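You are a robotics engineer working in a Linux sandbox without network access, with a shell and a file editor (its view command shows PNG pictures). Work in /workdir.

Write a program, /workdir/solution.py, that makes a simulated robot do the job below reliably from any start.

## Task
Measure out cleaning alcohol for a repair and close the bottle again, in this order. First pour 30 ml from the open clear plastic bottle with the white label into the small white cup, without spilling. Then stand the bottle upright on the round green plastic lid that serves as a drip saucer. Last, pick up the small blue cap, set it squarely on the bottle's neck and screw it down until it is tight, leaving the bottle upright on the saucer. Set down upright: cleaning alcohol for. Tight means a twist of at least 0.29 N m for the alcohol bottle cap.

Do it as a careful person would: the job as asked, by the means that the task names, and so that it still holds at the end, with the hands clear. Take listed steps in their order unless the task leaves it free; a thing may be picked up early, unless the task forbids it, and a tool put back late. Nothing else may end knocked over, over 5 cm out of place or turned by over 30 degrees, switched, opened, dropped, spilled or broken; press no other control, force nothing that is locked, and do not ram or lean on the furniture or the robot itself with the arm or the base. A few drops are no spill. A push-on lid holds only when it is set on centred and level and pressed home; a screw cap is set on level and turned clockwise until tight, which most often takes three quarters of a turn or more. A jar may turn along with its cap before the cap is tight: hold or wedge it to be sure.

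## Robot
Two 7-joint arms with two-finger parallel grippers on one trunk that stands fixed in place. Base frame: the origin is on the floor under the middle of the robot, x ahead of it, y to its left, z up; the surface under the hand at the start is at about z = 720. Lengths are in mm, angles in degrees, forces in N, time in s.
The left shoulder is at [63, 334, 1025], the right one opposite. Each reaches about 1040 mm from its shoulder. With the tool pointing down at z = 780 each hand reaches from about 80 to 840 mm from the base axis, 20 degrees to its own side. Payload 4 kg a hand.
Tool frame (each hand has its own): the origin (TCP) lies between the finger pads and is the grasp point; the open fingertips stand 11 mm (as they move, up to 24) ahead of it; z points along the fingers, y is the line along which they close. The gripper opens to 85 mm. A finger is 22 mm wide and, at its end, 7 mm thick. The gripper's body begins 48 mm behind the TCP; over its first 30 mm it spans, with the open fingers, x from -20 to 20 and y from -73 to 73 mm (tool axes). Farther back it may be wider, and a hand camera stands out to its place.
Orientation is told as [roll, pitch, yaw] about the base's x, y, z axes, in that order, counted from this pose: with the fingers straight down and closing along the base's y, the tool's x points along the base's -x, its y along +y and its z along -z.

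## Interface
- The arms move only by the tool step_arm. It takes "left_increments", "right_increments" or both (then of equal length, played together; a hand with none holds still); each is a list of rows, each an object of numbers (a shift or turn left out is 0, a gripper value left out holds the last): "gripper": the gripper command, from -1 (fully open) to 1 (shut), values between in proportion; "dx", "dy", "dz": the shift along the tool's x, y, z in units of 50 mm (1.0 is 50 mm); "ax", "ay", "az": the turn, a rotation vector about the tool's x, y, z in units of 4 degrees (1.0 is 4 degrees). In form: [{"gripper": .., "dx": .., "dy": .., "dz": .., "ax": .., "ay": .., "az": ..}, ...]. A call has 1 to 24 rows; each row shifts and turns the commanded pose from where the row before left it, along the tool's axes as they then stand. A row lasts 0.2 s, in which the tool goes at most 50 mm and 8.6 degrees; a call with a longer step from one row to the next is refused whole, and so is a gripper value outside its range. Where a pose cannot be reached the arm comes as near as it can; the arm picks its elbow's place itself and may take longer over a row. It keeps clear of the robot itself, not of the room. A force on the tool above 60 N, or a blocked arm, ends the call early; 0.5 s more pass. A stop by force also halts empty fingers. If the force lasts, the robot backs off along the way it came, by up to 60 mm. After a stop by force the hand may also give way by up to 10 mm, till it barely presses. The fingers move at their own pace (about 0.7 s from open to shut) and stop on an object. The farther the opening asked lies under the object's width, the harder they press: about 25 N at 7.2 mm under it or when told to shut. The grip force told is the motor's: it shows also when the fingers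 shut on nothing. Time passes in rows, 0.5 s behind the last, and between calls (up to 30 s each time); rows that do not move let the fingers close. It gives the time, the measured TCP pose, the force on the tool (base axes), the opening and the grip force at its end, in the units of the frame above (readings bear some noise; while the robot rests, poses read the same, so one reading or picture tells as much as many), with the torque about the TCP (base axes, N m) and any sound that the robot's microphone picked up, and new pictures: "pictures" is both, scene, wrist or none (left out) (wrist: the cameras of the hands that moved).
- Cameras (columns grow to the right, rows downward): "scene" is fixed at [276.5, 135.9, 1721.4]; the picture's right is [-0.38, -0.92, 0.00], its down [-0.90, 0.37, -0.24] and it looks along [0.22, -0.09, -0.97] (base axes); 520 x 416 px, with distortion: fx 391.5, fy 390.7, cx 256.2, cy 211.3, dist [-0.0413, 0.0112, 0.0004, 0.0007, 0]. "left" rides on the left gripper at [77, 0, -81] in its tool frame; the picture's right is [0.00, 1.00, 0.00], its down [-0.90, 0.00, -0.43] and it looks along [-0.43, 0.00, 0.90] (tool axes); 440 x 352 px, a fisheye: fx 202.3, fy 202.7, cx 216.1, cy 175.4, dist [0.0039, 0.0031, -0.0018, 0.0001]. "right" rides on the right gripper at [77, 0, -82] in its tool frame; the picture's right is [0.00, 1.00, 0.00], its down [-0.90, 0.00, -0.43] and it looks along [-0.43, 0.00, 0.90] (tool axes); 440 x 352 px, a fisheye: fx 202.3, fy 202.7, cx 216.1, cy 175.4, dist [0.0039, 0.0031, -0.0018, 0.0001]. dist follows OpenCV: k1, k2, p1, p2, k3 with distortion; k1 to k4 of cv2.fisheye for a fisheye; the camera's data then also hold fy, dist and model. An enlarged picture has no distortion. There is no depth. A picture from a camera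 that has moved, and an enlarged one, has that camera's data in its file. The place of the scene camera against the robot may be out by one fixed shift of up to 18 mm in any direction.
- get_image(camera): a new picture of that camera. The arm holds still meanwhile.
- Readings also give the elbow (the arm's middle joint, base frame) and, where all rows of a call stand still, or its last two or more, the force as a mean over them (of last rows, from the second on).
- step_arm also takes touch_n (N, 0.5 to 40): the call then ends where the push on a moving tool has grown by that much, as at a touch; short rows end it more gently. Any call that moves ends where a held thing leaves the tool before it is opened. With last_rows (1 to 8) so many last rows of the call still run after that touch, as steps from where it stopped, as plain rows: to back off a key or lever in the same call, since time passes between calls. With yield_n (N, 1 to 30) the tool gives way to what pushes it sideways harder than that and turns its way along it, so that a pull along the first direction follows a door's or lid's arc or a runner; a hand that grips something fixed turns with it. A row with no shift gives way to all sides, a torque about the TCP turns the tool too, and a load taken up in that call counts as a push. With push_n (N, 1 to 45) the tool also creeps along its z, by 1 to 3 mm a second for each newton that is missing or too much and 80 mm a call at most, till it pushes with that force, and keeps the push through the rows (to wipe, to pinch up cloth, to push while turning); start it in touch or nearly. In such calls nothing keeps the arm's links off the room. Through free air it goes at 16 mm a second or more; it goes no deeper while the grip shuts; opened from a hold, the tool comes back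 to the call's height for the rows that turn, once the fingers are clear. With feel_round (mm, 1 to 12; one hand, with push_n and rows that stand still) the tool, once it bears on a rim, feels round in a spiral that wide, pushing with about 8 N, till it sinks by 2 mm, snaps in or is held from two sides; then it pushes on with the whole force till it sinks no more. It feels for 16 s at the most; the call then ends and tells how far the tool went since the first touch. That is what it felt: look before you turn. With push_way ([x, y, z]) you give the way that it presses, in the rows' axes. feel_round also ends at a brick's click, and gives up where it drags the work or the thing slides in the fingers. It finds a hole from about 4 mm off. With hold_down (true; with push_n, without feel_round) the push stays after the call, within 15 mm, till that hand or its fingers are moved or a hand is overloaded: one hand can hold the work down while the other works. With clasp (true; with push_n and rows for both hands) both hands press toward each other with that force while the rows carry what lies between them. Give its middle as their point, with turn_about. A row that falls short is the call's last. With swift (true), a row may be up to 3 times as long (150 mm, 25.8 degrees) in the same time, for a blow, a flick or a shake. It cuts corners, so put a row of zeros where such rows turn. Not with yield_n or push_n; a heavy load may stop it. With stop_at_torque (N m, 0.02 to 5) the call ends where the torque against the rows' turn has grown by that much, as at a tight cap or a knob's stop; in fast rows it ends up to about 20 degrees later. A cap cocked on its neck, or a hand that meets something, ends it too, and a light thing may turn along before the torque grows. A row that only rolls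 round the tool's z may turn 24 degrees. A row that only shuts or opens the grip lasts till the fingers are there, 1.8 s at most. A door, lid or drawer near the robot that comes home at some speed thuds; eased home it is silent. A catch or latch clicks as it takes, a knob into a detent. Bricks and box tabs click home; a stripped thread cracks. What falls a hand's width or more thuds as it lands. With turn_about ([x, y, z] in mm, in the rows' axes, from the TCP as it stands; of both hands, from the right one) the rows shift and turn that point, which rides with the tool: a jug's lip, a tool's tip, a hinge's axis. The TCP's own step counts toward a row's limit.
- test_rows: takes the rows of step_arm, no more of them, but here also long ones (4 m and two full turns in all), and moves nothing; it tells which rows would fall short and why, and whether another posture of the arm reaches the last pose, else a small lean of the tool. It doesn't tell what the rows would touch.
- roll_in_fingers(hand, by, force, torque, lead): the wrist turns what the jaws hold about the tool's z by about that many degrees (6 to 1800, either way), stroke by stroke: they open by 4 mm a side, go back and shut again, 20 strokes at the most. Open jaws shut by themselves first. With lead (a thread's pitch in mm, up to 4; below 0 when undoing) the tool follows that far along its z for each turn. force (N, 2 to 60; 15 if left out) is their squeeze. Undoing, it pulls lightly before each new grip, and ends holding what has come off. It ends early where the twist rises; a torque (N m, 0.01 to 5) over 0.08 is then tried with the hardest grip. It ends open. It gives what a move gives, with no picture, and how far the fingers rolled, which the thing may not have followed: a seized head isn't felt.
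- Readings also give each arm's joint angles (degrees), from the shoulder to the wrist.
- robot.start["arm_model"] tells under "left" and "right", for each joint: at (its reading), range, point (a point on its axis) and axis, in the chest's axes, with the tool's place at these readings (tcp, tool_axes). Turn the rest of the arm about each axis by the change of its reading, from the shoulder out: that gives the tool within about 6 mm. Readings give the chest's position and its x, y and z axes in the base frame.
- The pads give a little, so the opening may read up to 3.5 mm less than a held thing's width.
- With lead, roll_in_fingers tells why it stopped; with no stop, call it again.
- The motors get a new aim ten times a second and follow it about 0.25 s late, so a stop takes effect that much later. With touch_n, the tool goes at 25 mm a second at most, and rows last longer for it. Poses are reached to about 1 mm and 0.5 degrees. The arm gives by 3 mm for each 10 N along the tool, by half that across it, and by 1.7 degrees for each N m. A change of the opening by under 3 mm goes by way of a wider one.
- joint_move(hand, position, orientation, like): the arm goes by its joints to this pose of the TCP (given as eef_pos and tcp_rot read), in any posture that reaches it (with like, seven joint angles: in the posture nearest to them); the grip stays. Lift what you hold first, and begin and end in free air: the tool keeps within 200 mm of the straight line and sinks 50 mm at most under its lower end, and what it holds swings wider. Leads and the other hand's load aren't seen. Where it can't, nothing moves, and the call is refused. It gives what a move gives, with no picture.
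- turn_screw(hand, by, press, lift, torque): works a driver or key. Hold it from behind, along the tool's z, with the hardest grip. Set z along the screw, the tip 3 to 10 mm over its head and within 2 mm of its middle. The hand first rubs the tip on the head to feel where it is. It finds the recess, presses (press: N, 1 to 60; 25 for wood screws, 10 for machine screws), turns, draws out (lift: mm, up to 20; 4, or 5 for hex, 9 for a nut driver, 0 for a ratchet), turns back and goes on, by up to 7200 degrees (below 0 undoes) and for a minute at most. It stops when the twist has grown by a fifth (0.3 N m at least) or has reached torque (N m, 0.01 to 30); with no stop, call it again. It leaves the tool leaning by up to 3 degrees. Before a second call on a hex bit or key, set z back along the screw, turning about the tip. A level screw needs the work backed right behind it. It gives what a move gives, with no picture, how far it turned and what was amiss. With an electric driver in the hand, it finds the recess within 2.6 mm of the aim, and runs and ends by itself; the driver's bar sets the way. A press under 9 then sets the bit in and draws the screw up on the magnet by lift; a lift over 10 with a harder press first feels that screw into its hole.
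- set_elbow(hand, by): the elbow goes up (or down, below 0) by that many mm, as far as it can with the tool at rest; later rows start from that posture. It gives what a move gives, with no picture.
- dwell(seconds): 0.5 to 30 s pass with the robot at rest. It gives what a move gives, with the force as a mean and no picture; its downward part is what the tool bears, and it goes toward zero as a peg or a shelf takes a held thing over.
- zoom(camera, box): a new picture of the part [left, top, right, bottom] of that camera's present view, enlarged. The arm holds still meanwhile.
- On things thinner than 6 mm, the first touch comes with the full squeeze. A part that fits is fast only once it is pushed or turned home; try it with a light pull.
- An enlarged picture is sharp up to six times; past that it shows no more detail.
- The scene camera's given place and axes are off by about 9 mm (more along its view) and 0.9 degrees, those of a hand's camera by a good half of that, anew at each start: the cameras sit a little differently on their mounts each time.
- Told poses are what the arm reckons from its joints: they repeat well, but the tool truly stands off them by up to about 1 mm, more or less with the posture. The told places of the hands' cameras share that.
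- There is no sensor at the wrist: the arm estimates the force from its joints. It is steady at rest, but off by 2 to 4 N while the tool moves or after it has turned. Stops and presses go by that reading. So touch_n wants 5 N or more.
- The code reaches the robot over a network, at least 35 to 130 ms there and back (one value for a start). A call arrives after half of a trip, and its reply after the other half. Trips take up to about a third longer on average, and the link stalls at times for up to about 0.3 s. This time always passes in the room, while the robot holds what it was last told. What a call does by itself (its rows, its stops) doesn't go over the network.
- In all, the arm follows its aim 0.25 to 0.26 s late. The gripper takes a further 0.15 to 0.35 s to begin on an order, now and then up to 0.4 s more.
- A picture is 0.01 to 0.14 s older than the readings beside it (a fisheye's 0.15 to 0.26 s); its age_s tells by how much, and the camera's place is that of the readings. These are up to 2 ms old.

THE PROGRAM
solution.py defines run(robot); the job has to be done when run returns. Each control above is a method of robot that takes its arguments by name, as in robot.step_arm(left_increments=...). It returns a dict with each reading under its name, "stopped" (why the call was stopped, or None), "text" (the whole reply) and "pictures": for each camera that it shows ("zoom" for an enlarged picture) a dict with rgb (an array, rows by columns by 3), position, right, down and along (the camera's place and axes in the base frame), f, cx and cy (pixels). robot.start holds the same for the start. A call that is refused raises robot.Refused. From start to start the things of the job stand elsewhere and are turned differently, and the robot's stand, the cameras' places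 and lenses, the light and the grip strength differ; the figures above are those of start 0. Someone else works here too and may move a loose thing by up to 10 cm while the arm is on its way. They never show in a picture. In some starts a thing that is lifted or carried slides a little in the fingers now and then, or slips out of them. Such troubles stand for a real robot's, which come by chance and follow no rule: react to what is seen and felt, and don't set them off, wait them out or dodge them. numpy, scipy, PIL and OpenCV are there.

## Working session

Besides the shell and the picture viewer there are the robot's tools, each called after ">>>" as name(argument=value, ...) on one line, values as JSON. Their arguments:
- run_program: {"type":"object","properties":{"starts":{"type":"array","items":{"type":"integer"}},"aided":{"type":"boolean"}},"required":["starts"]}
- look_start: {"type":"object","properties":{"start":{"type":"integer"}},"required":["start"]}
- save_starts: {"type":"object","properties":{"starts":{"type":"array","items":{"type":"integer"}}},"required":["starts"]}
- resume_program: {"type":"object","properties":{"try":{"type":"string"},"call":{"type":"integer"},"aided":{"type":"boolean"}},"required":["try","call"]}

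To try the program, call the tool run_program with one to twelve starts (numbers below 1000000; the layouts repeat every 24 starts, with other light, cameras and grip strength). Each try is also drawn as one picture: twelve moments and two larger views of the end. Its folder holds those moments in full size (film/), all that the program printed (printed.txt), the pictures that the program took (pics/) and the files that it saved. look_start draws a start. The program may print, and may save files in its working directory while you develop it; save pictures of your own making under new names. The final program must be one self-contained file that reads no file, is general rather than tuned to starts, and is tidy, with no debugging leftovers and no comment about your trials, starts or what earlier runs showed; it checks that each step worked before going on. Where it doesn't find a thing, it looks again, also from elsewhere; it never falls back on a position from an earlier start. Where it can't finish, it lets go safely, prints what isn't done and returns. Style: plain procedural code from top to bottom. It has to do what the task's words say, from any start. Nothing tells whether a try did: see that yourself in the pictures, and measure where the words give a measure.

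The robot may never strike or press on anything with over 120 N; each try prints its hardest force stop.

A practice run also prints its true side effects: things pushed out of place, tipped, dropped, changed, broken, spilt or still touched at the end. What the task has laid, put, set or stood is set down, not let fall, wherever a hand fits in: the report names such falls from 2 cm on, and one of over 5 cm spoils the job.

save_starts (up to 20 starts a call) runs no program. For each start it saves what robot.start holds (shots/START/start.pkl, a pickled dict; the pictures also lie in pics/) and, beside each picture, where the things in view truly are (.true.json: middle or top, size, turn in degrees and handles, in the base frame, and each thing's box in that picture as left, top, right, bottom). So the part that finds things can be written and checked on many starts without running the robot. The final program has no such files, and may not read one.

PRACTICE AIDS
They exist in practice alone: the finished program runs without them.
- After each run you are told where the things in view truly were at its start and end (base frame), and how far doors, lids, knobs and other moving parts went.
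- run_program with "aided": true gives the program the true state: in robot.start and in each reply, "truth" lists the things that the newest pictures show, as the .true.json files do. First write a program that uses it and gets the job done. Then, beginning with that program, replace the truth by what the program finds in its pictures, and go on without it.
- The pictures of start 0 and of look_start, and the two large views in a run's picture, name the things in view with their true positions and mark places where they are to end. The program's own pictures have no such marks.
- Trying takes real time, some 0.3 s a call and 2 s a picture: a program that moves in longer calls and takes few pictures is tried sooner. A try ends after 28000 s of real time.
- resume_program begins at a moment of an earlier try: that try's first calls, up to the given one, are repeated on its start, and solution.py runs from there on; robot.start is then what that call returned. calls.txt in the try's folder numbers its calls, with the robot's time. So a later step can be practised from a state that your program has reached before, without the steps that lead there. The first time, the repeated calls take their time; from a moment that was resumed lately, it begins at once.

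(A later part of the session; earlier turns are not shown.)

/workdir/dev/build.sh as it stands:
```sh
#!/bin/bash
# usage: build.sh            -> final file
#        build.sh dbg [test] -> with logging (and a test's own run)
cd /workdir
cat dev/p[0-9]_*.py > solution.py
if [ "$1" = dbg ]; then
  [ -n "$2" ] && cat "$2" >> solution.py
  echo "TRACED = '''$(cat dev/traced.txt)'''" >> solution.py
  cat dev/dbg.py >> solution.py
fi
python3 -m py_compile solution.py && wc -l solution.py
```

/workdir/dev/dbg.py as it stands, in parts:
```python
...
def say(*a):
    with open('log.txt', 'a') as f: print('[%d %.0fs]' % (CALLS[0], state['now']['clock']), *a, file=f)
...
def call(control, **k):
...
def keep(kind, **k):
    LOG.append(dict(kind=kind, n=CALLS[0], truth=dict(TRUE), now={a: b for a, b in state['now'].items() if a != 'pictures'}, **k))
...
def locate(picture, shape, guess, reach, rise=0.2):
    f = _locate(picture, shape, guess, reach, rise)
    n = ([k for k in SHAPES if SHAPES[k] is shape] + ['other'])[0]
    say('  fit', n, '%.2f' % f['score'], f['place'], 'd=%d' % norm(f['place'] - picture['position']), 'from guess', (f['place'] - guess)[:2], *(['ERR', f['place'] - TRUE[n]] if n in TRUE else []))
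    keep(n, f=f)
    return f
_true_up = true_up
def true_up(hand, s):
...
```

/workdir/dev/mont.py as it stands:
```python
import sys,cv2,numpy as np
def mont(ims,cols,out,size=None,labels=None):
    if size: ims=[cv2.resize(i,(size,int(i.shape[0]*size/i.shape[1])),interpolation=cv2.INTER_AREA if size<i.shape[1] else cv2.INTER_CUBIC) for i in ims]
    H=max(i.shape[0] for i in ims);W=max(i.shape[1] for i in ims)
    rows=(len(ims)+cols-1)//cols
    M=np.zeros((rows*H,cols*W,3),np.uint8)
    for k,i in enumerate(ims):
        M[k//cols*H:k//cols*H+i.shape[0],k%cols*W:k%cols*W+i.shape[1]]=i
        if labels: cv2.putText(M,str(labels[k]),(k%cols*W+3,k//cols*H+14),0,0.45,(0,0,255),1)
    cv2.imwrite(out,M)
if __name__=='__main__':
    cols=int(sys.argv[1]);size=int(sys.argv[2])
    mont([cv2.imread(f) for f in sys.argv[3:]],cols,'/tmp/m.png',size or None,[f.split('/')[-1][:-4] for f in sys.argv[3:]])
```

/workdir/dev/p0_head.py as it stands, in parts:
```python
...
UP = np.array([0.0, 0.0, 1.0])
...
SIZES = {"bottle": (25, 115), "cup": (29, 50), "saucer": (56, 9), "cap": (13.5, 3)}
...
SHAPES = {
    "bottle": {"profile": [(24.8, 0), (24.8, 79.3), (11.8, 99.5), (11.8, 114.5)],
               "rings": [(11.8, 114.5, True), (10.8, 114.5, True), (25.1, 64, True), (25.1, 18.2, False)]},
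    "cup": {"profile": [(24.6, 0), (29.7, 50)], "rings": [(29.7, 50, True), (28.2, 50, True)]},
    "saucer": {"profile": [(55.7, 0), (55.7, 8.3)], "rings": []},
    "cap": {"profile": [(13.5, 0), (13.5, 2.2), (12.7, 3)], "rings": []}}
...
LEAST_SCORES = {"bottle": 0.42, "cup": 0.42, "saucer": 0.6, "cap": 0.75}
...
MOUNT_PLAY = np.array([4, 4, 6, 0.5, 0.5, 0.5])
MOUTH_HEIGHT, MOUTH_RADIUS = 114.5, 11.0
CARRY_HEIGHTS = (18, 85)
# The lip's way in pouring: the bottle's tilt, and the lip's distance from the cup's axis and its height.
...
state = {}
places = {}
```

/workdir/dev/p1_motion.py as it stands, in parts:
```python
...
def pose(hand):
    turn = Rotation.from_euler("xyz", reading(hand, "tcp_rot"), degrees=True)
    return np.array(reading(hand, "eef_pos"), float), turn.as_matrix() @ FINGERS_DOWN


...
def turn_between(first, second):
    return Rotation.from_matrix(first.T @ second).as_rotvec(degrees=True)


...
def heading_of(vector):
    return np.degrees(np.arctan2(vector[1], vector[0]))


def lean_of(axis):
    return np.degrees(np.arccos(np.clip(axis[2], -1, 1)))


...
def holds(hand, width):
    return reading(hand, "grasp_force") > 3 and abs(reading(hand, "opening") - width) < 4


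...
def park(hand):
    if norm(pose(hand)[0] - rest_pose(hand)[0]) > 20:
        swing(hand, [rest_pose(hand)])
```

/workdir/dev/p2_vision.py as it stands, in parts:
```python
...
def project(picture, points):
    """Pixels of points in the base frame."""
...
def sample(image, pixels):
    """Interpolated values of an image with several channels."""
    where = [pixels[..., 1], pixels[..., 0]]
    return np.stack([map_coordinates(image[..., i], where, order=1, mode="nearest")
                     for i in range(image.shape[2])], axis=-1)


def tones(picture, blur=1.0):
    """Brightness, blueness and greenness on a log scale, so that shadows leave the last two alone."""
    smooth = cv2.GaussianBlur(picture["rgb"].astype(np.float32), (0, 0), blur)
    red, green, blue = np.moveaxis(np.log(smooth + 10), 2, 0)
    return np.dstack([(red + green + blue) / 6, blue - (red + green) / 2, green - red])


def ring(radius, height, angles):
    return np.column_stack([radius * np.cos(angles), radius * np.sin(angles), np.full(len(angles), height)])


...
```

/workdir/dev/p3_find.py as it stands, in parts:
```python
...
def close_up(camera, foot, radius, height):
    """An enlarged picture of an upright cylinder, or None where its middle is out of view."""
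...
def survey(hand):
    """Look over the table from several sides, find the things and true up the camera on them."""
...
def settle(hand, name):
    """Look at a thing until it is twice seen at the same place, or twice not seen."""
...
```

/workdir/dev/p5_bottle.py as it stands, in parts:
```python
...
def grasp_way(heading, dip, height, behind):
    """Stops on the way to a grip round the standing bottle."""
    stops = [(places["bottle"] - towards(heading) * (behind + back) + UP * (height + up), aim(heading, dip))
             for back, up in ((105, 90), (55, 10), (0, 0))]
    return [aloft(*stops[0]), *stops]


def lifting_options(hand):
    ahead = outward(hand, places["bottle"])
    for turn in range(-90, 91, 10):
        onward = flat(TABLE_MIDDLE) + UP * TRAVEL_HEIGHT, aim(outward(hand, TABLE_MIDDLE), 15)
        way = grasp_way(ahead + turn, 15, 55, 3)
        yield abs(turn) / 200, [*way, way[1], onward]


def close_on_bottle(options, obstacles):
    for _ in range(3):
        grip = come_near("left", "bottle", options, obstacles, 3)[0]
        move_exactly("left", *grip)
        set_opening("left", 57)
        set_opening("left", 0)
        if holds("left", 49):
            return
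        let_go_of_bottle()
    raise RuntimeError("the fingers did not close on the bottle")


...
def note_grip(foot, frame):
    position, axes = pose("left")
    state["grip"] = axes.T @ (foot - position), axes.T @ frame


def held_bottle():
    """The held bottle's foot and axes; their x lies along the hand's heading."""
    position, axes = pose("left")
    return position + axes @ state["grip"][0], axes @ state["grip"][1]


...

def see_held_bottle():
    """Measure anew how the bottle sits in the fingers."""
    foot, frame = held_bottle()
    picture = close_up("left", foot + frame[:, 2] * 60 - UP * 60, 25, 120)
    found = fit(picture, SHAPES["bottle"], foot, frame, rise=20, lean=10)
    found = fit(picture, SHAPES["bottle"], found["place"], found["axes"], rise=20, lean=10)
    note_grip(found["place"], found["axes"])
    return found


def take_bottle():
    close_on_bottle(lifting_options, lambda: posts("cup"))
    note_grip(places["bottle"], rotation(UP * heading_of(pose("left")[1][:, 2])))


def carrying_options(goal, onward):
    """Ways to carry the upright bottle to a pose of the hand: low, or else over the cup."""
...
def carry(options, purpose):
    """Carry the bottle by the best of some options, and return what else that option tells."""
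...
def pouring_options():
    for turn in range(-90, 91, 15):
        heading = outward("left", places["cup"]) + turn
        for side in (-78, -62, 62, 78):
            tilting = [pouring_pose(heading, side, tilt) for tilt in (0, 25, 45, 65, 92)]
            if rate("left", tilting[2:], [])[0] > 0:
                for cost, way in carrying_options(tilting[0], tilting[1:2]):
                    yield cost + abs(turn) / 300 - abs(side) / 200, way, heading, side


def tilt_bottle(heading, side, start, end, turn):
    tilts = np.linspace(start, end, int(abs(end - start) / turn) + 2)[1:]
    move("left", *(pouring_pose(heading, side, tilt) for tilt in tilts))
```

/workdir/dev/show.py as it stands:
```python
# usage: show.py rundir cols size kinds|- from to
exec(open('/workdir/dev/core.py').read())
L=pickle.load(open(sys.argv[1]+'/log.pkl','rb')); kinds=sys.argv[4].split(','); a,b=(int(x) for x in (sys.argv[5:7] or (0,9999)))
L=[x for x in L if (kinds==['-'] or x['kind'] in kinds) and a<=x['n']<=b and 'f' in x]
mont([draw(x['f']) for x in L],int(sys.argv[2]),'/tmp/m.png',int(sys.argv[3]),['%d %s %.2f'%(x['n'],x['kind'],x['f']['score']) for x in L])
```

View /tmp/m.png

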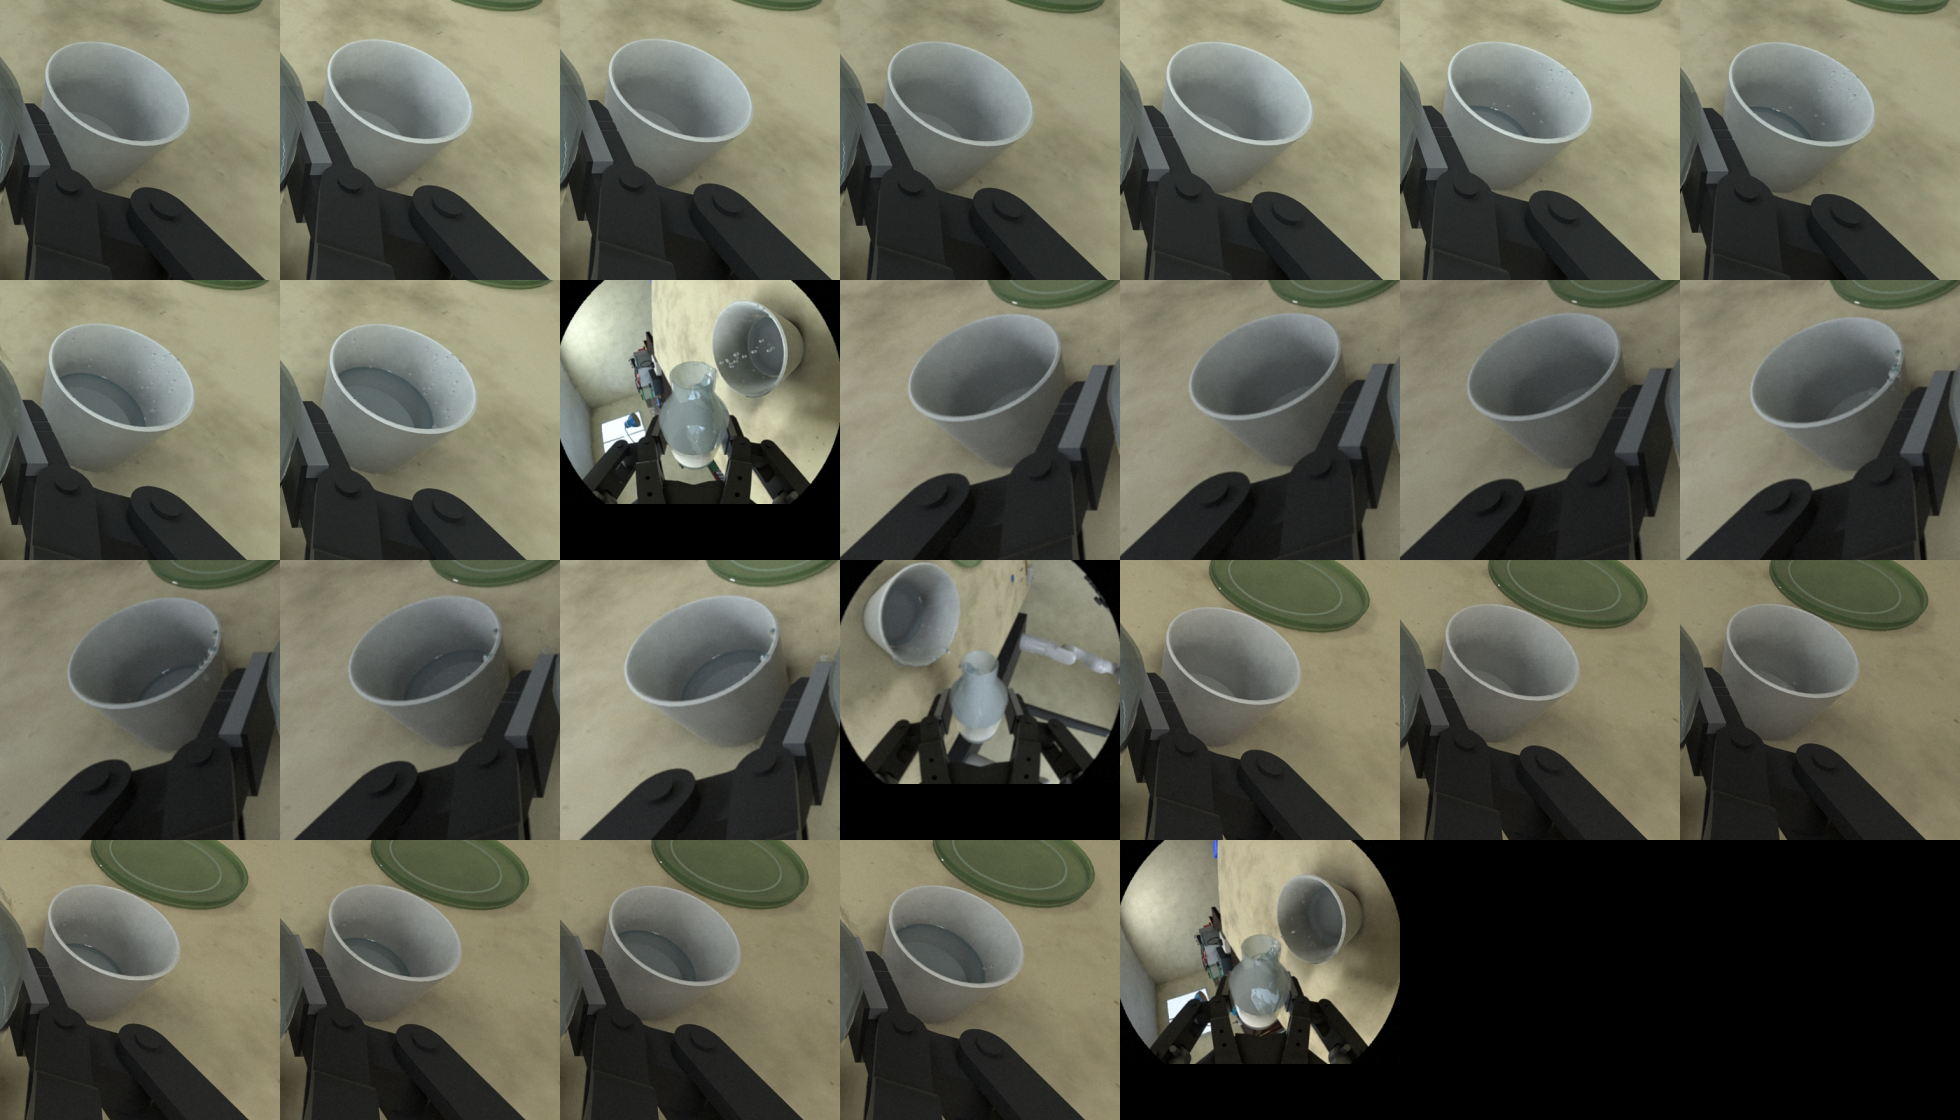

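```bash
cd /workdir && python3 - <<'E'
s=open('dev/p5_bottle.py').read()
a=s.index('def see_held_bottle'); b=s.index('def take_bottle')
s=s[:a]+'''def see_held_bottle():
    """Measure anew how the bottle sits in the fingers; tell whether it has slid."""
    if not holds("left", BOTTLE_WIDTH):
        raise RuntimeError("the bottle has left the fingers")
    foot, frame = held_bottle()
    picture = close_up("left", foot + (frame[:, 2] - UP) * 60, 30, 120)
    found = locate_in_fingers(picture, SHAPES["bottle"], foot, frame, pose("left")[1], (15, 0, 21), range(-15, 16, 3))
    if found["score"] < LEAST_SCORES["bottle"]:
        raise RuntimeError("the bottle is not seen in the fingers")
    slid = norm(found["place"] - foot + np.outer([0, MOUTH_HEIGHT], (found["axes"] - frame)[:, 2]), axis=1).max() > 1.5
    if slid:
        note_grip(found["place"], found["axes"])
    return slid


'''+s[b:]
s=s.replace("grasp_way(ahead + turn, 15, 55, 3)","grasp_way(ahead + turn, 15, 50, 3)").replace("(-78, -62, 62, 78)","(-84, -68, 68, 84)").replace('holds("left", 49)','holds("left", BOTTLE_WIDTH)')
s+='''def cup_volume():
    """The liquid in the cup in ml, from the height at which its tint ends on the far wall."""
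    picture = close_up("left", places["cup"], *SIZES["cup"])
    found = picture and locate(picture, SHAPES["cup"], places["cup"], 4.5, 1)
    if not found or found["score"] < LEAST_SCORES["cup"]:
        raise RuntimeError("the cup is no longer seen in its place")
    heights = np.arange(0, 45, 0.25)
    radii = np.interp(heights, *CUP_INSIDE)
    far_side = np.radians(heading_of(found["place"] - picture["position"])) + np.linspace(-0.5, 0.5, 41)
    wall = found["place"] + np.array([ring(radius, height, far_side) for radius, height in zip(radii, heights)])
    tint = sample(tones(picture, 1.5), project(picture, wall))[..., 1:].sum(axis=2)
    fall = np.median(tint[:-4] - tint[4:], axis=1)
    level = heights[2:-2][fall.argmax()] - 0.5 if fall.max() > 0.025 else 0
    return np.pi * (radii[(heights > CUP_FLOOR) & (heights <= level)] ** 2).sum() * 0.25 / 1000


'''
open('dev/p5_bottle.py','w').write(s)
s=open('dev/p0_head.py').read()
s=s.replace("MOUTH_HEIGHT, MOUTH_RADIUS = 114.5, 11.0\n","BOTTLE_WIDTH, MOUTH_HEIGHT, MOUTH_RADIUS = 49.0, 114.5, 11.0\nCUP_INSIDE, CUP_FLOOR = ((0, 50), (23.1, 28.2)), 1.5\n")
open('dev/p0_head.py','w').write(s)
s=open('dev/dbg.py').read()
s=s.replace("_true_up = true_up",'''_lif = locate_in_fingers
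def locate_in_fingers(picture, shape, foot, frame, tool, *a):
    f = _lif(picture, shape, foot, frame, tool, *a)
    say('  held %.2f' % f['score'], 'slid', (f['place'] - foot) @ frame, 'swung', turn_between(frame, f['axes']), 'tcp in thing', (pose('left' if shape is SHAPES['bottle'] else 'right')[0] - f['place']) @ f['axes'])
    keep('held', f=f)
    return f
_true_up = true_up''')
open('dev/dbg.py','w').write(s)
E
cat > dev/t3.py <<'E'
def run(robot):
    cameras = ("scene", "left", "right")
    state.update(robot=robot, now=robot.start, views={}, grip=None, mounts={c: np.zeros(6) for c in cameras}, doubts={c: 8.0 for c in cameras})
    park('left'); park('right')
    survey('left')
    take_bottle()
    see_held_bottle()
    for _ in range(3):
        planned=places['cup']
        heading, side = carry(pouring_options(), 'the cup')
        say('heading', heading, side)
        settle('left','cup')
        if norm(planned-places['cup'])<10: break
    see_held_bottle()
    tilt_bottle(heading, side, 0, 72, 5)
    see_held_bottle()
    tilt_bottle(heading, side, 72, 78, 1)
    t=78
    for d in [1]*6+[0]*6+[.3]*14+[0]*4:
        if d: tilt_bottle(heading, side, t, t+d, 1)
        else: call('dwell',seconds=.7)
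        t+=d
        say('TILT %.1f %.2f clock %.1f vol %.1f'%(t, lean_of(held_bottle()[1][:,2]), state['now']['clock'], cup_volume()))
    see_held_bottle()
    tilt_bottle(heading, side, t, 65, 3)
    say('TILT 65', cup_volume())
    tilt_bottle(heading, side, 65, 0, 4)
    say('TILT 0', cup_volume())


E
dev/build.sh dbg dev/t3.py
```

```text
904 solution.py
```

>>> run_program(starts=[0,5], aided=true)

```text
start 0: the program ran to its end; ended at 131 s after 154 calls; force stops 0; side effects: alcohol is still touched; picture: runs/016_start0/film.png
truly, at the start (base frame, mm): cleaning alcohol bottle middle [400.0, 193.0, 777.0], turned 6.0 degrees; parts washing cup middle [651.0, 241.0, 745.0], turned -153.0 degrees; green plastic lid middle [748.0, 26.0, 724.0], turned 176.0 degrees; alcohol bottle cap middle [550.0, -105.0, 721.0], turned 90.0 degrees; blackened fuse middle [550.0, -255.0, 723.0], turned 100.0 degrees; glass fuse middle [500.0, -255.0, 723.0], turned 100.0 degrees; dusting brush middle [548.0, -415.0, 724.0], turned 10.0 degrees
truly, at the end (base frame, mm): cleaning alcohol bottle middle [651.0, 338.0, 795.0], turned 80.0 degrees; parts washing cup middle [651.0, 241.0, 745.0], turned -153.0 degrees; green plastic lid middle [748.0, 26.0, 724.0], turned 176.0 degrees; dusting brush middle [548.0, -415.0, 724.0], turned 10.0 degrees; sorting tray middle [430.0, -540.0, 731.0], turned 90.0 degrees; grey 9 V battery middle [578.0, -500.0, 728.0], turned -180.0 degrees; blue 9 V battery middle [578.0, -540.0, 728.0], turned -180.0 degrees; spares drawer middle [456.0, 220.0, 556.0], slid to 0.0 (shut 0.0, open 280.0); glass fuse middle [500.0, -255.0, 723.0], turned 100.0 degrees; blackened fuse middle [550.0, -255.0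, 723.0], turned 100.0 degrees; alcohol bottle cap middle [550.0, -105.0, 721.0], turned 90.0 degrees
truly, parts that move: spares drawer slides from 0 (shut) to 280 (open) mm: 0 at the start, 0 to 0 on the way, 0 at the end

start 5: the program ran to its end; ended at 145 s after 166 calls; force stops 0; side effects: alcohol is still touched; picture: runs/016_start5/film.png
truly, at the start (base frame, mm): cleaning alcohol bottle middle [299.0, 235.0, 777.0], turned -122.0 degrees; parts washing cup middle [660.0, 317.0, 745.0], turned 6.0 degrees; green plastic lid middle [703.0, 170.0, 724.0], turned 107.0 degrees; alcohol bottle cap middle [500.0, 30.0, 721.0], turned 90.0 degrees; blackened fuse middle [500.0, -120.0, 723.0], turned 100.0 degrees
truly, at the end (base frame, mm): cleaning alcohol bottle middle [652.0, 413.0, 796.0], turned -20.0 degrees; parts washing cup middle [660.0, 317.0, 745.0], turned 6.0 degrees; green plastic lid middle [703.0, 170.0, 724.0], turned 107.0 degrees; grey 9 V battery middle [528.0, -450.0, 728.0], turned -180.0 degrees; blue 9 V battery middle [528.0, -490.0, 728.0], turned -180.0 degrees; dusting brush middle [498.0, -365.0, 724.0], turned 10.0 degrees; sorting tray middle [380.0, -490.0, 731.0], turned 90.0 degrees; spares drawer middle [406.0, 270.0, 556.0], slid to 0.0 (shut 0.0, open 280.0); alcohol bottle cap middle [500.0, 30.0, 721.0], turned 90.0 degrees; glass fuse middle [450.0, -120.0, 723.0], turned 100.0 degrees; blackened fuse middle [500.0, -120.0, 723.0], turned 100.0 degrees
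truly, parts that move: spares drawer slides from 0 (shut) to 280 (open) mm: 0 at the start, 0 to 0 on the way, 0 at the end
```

```bash
cd /workdir && paste <(grep TILT runs/016_start0/log.txt) <(grep TILT runs/016_start5/log.txt); grep -h "held\|heading" runs/016_start*/log.txt; grep "fit cup" runs/016_start5/log.txt | tail -36 | awk 'NR%4==0'; python3 dev/show.py runs/016_start5 8 240 cup,held 66 200
```

```text
[70 91s] TILT 79.0 79.10 clock 91.0 vol 0.0	[82 100s] TILT 79.0 78.93 clock 100.2 vol 0.0
[73 92s] TILT 80.0 79.90 clock 92.2 vol 0.0	[85 102s] TILT 80.0 79.81 clock 101.5 vol 0.0
[76 93s] TILT 81.0 81.02 clock 93.3 vol 0.0	[88 103s] TILT 81.0 81.29 clock 102.8 vol 0.0
[79 94s] TILT 82.0 81.89 clock 94.4 vol 0.0	[91 104s] TILT 82.0 82.35 clock 104.1 vol 0.0
[82 96s] TILT 83.0 83.13 clock 95.5 vol 0.0	[94 105s] TILT 83.0 82.75 clock 105.4 vol 0.0
[85 97s] TILT 84.0 84.05 clock 96.6 vol 0.0	[97 107s] TILT 84.0 83.73 clock 106.7 vol 0.0
[87 98s] TILT 84.0 84.05 clock 98.0 vol 0.0	[99 108s] TILT 84.0 83.73 clock 108.3 vol 0.0
[89 99s] TILT 84.0 84.05 clock 99.4 vol 0.0	[101 110s] TILT 84.0 83.73 clock 109.8 vol 0.0
[91 101s] TILT 84.0 84.05 clock 100.8 vol 0.0	[103 111s] TILT 84.0 83.73 clock 111.3 vol 0.0
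[93 102s] TILT 84.0 84.05 clock 102.2 vol 0.0	[105 113s] TILT 84.0 83.73 clock 112.9 vol 9.6
[95 104s] TILT 84.0 84.05 clock 103.6 vol 0.0	[107 114s] TILT 84.0 83.73 clock 114.4 vol 15.5
[97 105s] TILT 84.0 84.05 clock 105.0 vol 0.0	[109 116s] TILT 84.0 83.73 clock 116.0 vol 17.3
[100 106s] TILT 84.3 84.05 clock 105.9 vol 0.0	[112 117s] TILT 84.3 84.68 clock 117.1 vol 15.9
[103 107s] TILT 84.6 84.70 clock 106.8 vol 0.0	[115 118s] TILT 84.6 84.37 clock 118.2 vol 17.8
[106 108s] TILT 84.9 85.14 clock 107.7 vol 0.0	[118 119s] TILT 84.9 85.05 clock 119.3 vol 17.8
[109 109s] TILT 85.2 84.85 clock 108.7 vol 0.0	[121 120s] TILT 85.2 85.05 clock 120.4 vol 20.1
[112 110s] TILT 85.5 85.94 clock 109.6 vol 0.0	[124 122s] TILT 85.5 85.72 clock 121.6 vol 22.0
[115 110s] TILT 85.8 85.75 clock 110.5 vol 0.0	[127 123s] TILT 85.8 85.75 clock 122.7 vol 23.9
[118 111s] TILT 86.1 85.84 clock 111.4 vol 0.0	[130 124s] TILT 86.1 86.14 clock 123.8 vol 24.8
[121 112s] TILT 86.4 86.55 clock 112.3 vol 0.0	[133 125s] TILT 86.4 86.43 clock 124.9 vol 27.2
[124 113s] TILT 86.7 86.55 clock 113.3 vol 0.0	[136 126s] TILT 86.7 86.82 clock 126.1 vol 29.2
[127 114s] TILT 87.0 87.18 clock 114.2 vol 0.0	[139 127s] TILT 87.0 86.82 clock 127.2 vol 32.6
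[130 115s] TILT 87.3 87.18 clock 115.2 vol 0.0	[142 128s] TILT 87.3 87.30 clock 128.4 vol 31.6
[133 116s] TILT 87.6 87.64 clock 116.1 vol 0.0	[145 130s] TILT 87.6 87.30 clock 129.5 vol 34.1
[136 117s] TILT 87.9 88.00 clock 117.1 vol 0.0	[148 131s] TILT 87.9 88.25 clock 130.7 vol 34.6
[139 118s] TILT 88.2 88.00 clock 118.1 vol 0.0	[151 132s] TILT 88.2 88.25 clock 131.8 vol 37.1
[141 120s] TILT 88.2 88.00 clock 119.5 vol 0.0	[153 133s] TILT 88.2 88.25 clock 133.3 vol 39.6
[143 121s] TILT 88.2 88.00 clock 120.9 vol 0.0	[155 135s] TILT 88.2 88.25 clock 134.9 vol 39.1
[145 122s] TILT 88.2 88.00 clock 122.4 vol 0.0	[157 136s] TILT 88.2 88.25 clock 136.4 vol 39.1
[147 124s] TILT 88.2 88.00 clock 123.8 vol 38.6	[159 138s] TILT 88.2 88.25 clock 137.9 vol 41.6
[151 126s] TILT 65 36.07598404768701	[163 141s] TILT 65 0.0
[154 130s] TILT 0 39.09980211449927	[166 145s] TILT 0 40.11587229673594
[53 76s]   held 0.66 slid [0.7 0.9 0.9] swung [ 0.1 -0.6  0. ] tcp in thing [-2.9 -1.1 49.4]
[58 83s] heading -23.631748419255942 -68
[62 84s]   held 0.69 slid [  0.1  -1.  -17.3] swung [-0.3 -0.5  0. ] tcp in thing [-2.2  0.3 67.6]
[65 88s]   held 0.66 slid [-0.9  0.7  1.4] swung [ 0.4  0.3 -0.5] tcp in thing [-1.7  0.1 66.2]
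[148 124s]   held 0.57 slid [-1.8  0.2 -0.7] swung [-0.3  1.9  0.6] tcp in thing [-2.1 -0.4 66.9]
[59 79s]   held 0.68 slid [ 2.3 -1.5  1.2] swung [-0.  -1.2 -0. ] tcp in thing [-4.1  1.9 49.1]
[66 88s] heading -16.225303622799405 -68
[74 92s]   held 0.64 slid [-2.2  2.4 -1. ] swung [0.5 0.1 0. ] tcp in thing [-2.  -0.1 50.1]
[77 97s]   held 0.69 slid [-0.3  0.2  0.3] swung [0.2 0.2 2.6] tcp in thing [-1.9  0.  49.8]
[160 138s]   held 0.52 slid [-4.4 -1.9 -0.1] swung [-0.8  2.7  0.1] tcp in thing [ 0.   1.1 50.3]
[73 92s]   fit cup 0.55 [659.5 316.9 720.8] d=219 from guess [-0.   0.1] ERR [-0.5 -0.1  0.8]
[91 104s]   fit cup 0.68 [659.2 317.9 719.9] d=129 from guess [-0.3  1. ] ERR [-0.8  0.9 -0.1]
[101 110s]   fit cup 0.67 [658.6 317.4 721.3] d=128 from guess [-0.9  0.6] ERR [-1.4  0.4  1.3]
[109 116s]   fit cup 0.66 [658.3 317.7 720.2] d=129 from guess [-1.2  0.8] ERR [-1.7  0.7  0.2]
[121 120s]   fit cup 0.67 [659.1 318.  720. ] d=129 from guess [-0.4  1.1] ERR [-0.9  1.  -0. ]
[133 125s]   fit cup 0.68 [660.2 317.4 720.1] d=128 from guess [0.6 0.5] ERR [0.2 0.4 0.1]
[145 130s]   fit cup 0.66 [659.  318.  720.1] d=128 from guess [-0.5  1.1] ERR [-1.   1.   0.1]
[155 135s]   fit cup 0.68 [659.  318.1 720.1] d=127 from guess [-0.5  1.2] ERR [-1.   1.1  0.1]
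[166 145s]   fit cup 0.60 [657.8 319.  720.6] d=216 from guess [-1.7  2.2] ERR [-2.2  2.   0.6]
```

View /tmp/m.png

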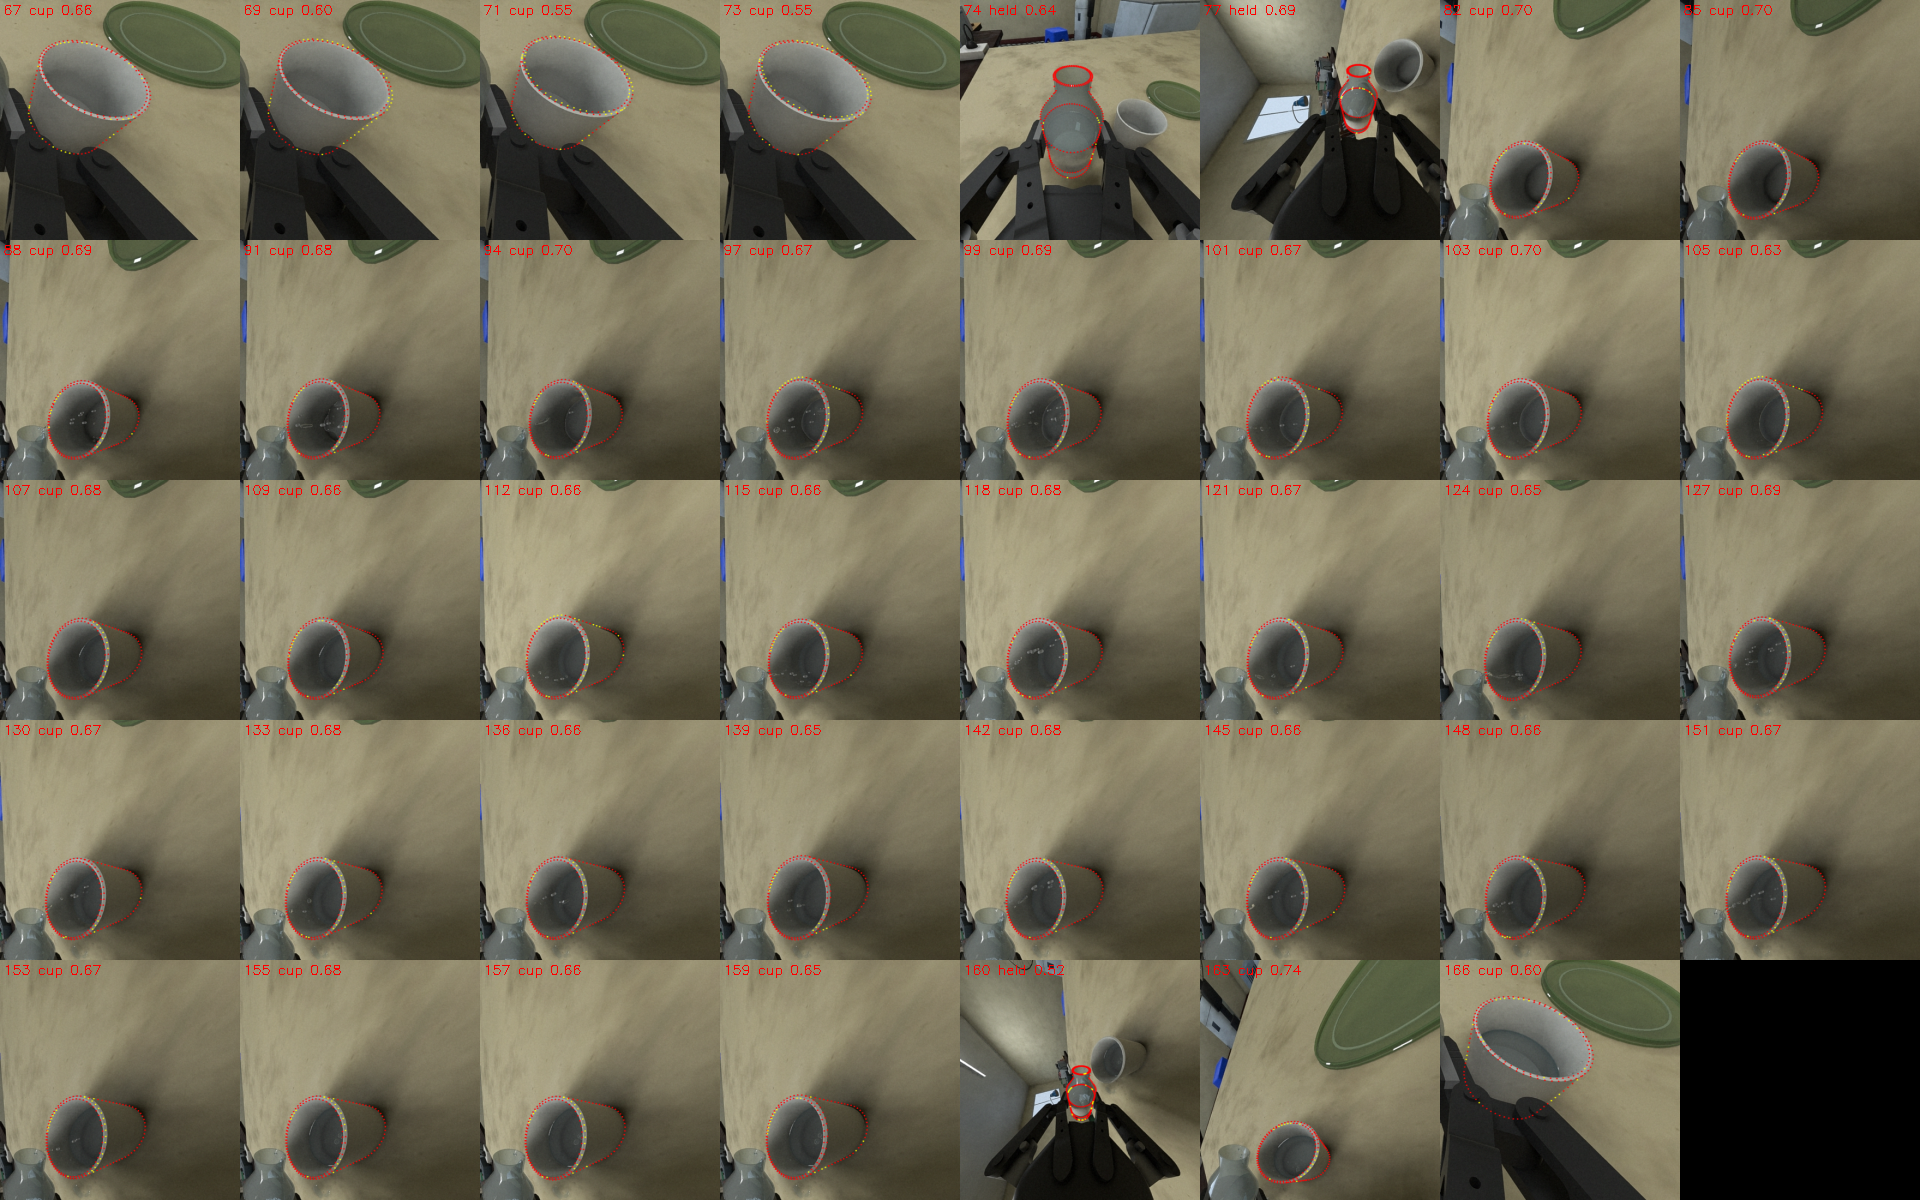

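```bash
cd /workdir && cat > /tmp/c.py <<'E'
exec(open('/workdir/dev/core.py').read())
ims=[]
for s,ns in ((0,(70,95,121,145,151,154)),(5,(82,109,133,159,163,166))):
    L=pickle.load(open(f'runs/016_start{s}/log.pkl','rb'))
    for x in L:
        if x['kind']=='cup' and x['n'] in ns:
            found=x['f'];picture, place = found["picture"], found["place"]
            heights = np.arange(-1, 42, 0.25); radii = 23.1+0.102*heights
            angles = np.radians(heading_of(place - picture["position"])) + np.linspace(-0.5, 0.5, 41)
            wall = place + np.array([ring(r, h, angles) for r, h in zip(radii, heights)])
            px=project(picture, wall)
            v = sample(tones(picture, 1.0), px)
            st=np.median(v[8:]-v[:-8],axis=1); h=heights[4:-4]
            sc=-st[:,1]-st[:,2]; i=sc.argmax(); j=st[:,0].argmax()
            print(s,x['n'],picture['rgb'].shape,h[i],st[i]*100,'next %.1f'%(100*sc[np.abs(h-h[i])>3].max()),'| bright',h[j],st[j]*100,'next %.1f'%(100*st[np.abs(h-h[j])>3,0].max()))
            c=project(picture,place+UP*35).astype(int); R=int(45*picture['f']/norm(place+UP*35-picture['position']))
            im=picture['rgb'][max(c[1]-R,0):c[1]+R,max(c[0]-R,0):c[0]+R,::-1]
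            ims.append(np.uint8(np.clip(im*1.4,0,255)))
mont(ims,6,'/tmp/m.png',320)
E
python3 /tmp/c.py
```

```text
0 70 (440, 440, 3) 29.5 [ 1.38 -0.57 -0.44] next 0.8 | bright 2.25 [ 6.77 -0.35  0.21] next 3.4
0 95 (440, 440, 3) 9.75 [-7.04 -3.11 -1.19] next 1.2 | bright 7.5 [ 4.21 -0.84 -0.22] next 3.0
0 121 (440, 440, 3) 14.5 [-10.99  -3.57  -0.61] next 1.0 | bright 11.75 [ 3.38 -0.85 -0.14] next 3.2
0 145 (440, 440, 3) 21.25 [-7.92 -3.6  -1.56] next 1.5 | bright 18.5 [ 4.03 -1.38 -0.95] next 3.3
0 151 (440, 440, 3) 21.5 [ 2.68 -6.16 -4.39] next 0.8 | bright 25.0 [ 3.58 -0.44 -0.14] next 3.4
0 154 (440, 440, 3) 23.0 [12.03 -7.57 -8.69] next 0.7 | bright 23.0 [12.03 -7.57 -8.69] next 2.7
5 82 (440, 440, 3) 33.75 [ 2.49 -0.45 -0.7 ] next 1.1 | bright 2.75 [ 7.86  0.22 -0.24] next 3.2
5 109 (440, 440, 3) 12.0 [-1.06 -4.7  -2.81] next 1.5 | bright 26.25 [ 2.86 -0.18  0.06] next 2.5
5 133 (440, 440, 3) 17.25 [-2.61 -5.41 -2.04] next 0.9 | bright 26.0 [ 3.53 -0.24 -0.01] next 3.2
5 159 (440, 440, 3) 24.0 [ 0.79 -5.18 -2.81] next 0.9 | bright 27.0 [ 3.45 -0.18 -0.61] next 3.3
5 163 (440, 440, 3) 23.0 [ 0.9  -3.34 -2.43] next 1.0 | bright 40.0 [ 2.71 -0.18  0.05] next 2.4
5 166 (440, 440, 3) 23.5 [12.81 -7.65 -8.57] next 0.9 | bright 23.75 [12.85 -7.64 -8.42] next 2.5
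```

View /tmp/m.png

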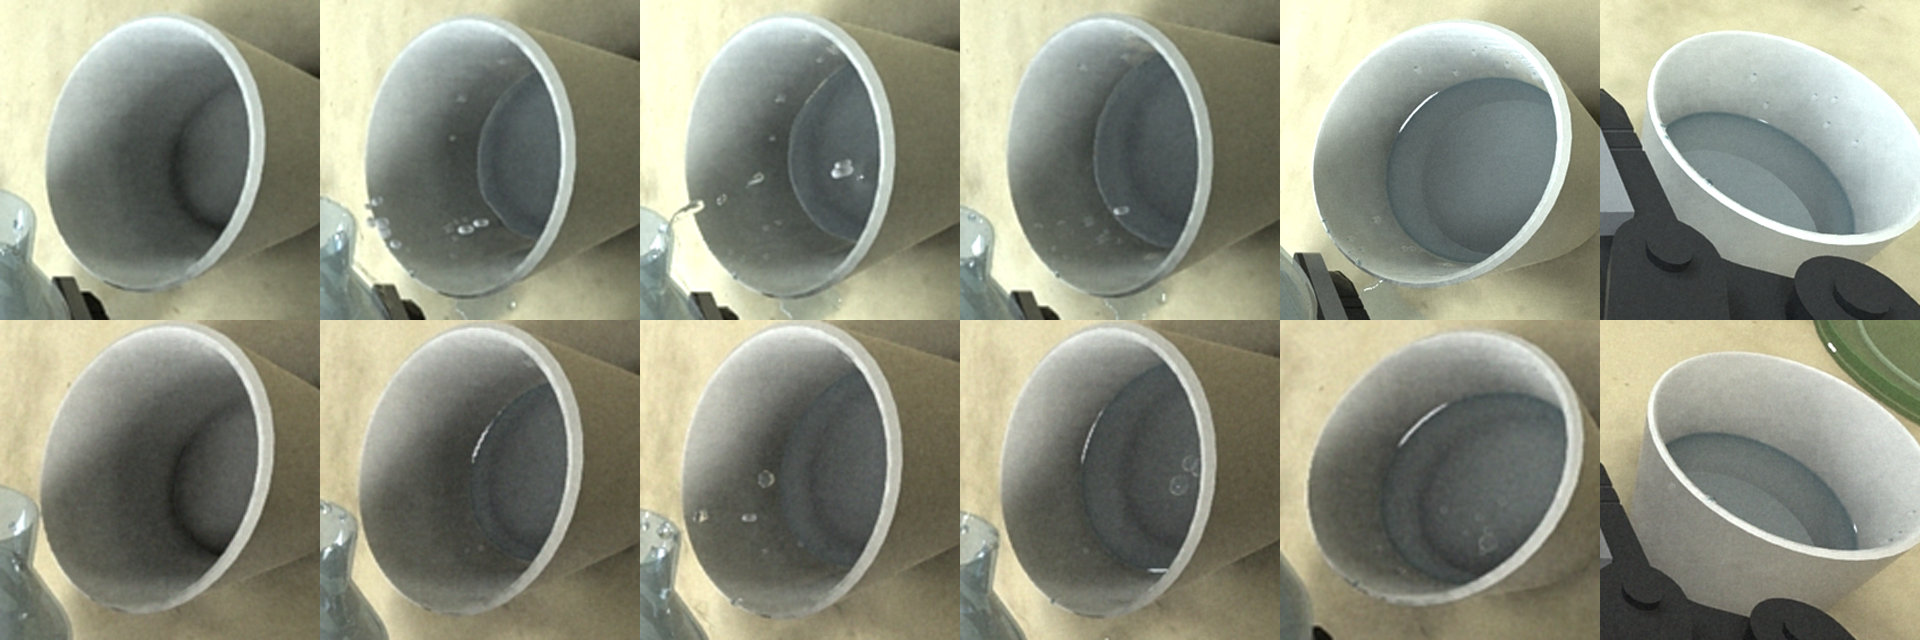

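```bash
cd /workdir && cat > /tmp/c.py <<'E'
exec(open('/workdir/dev/core.py').read())
ims=[];lab=[]
for s,(a,b) in ((0,(76,124)),(5,(88,121))):
    L=pickle.load(open(f'runs/016_start{s}/log.pkl','rb'))
    for x in L:
        if x['kind']=='cup' and a<=x['n']<=b:
            im=x['f']['picture']['rgb'][230:440,20:230,::-1]
            ims.append(np.uint8(np.clip(im*1.3,0,255))); lab.append('%d %d'%(s,x['n']))
mont(ims,7,'/tmp/m.png',280,lab)
E
python3 /tmp/c.py
```

```text
(no output)
```

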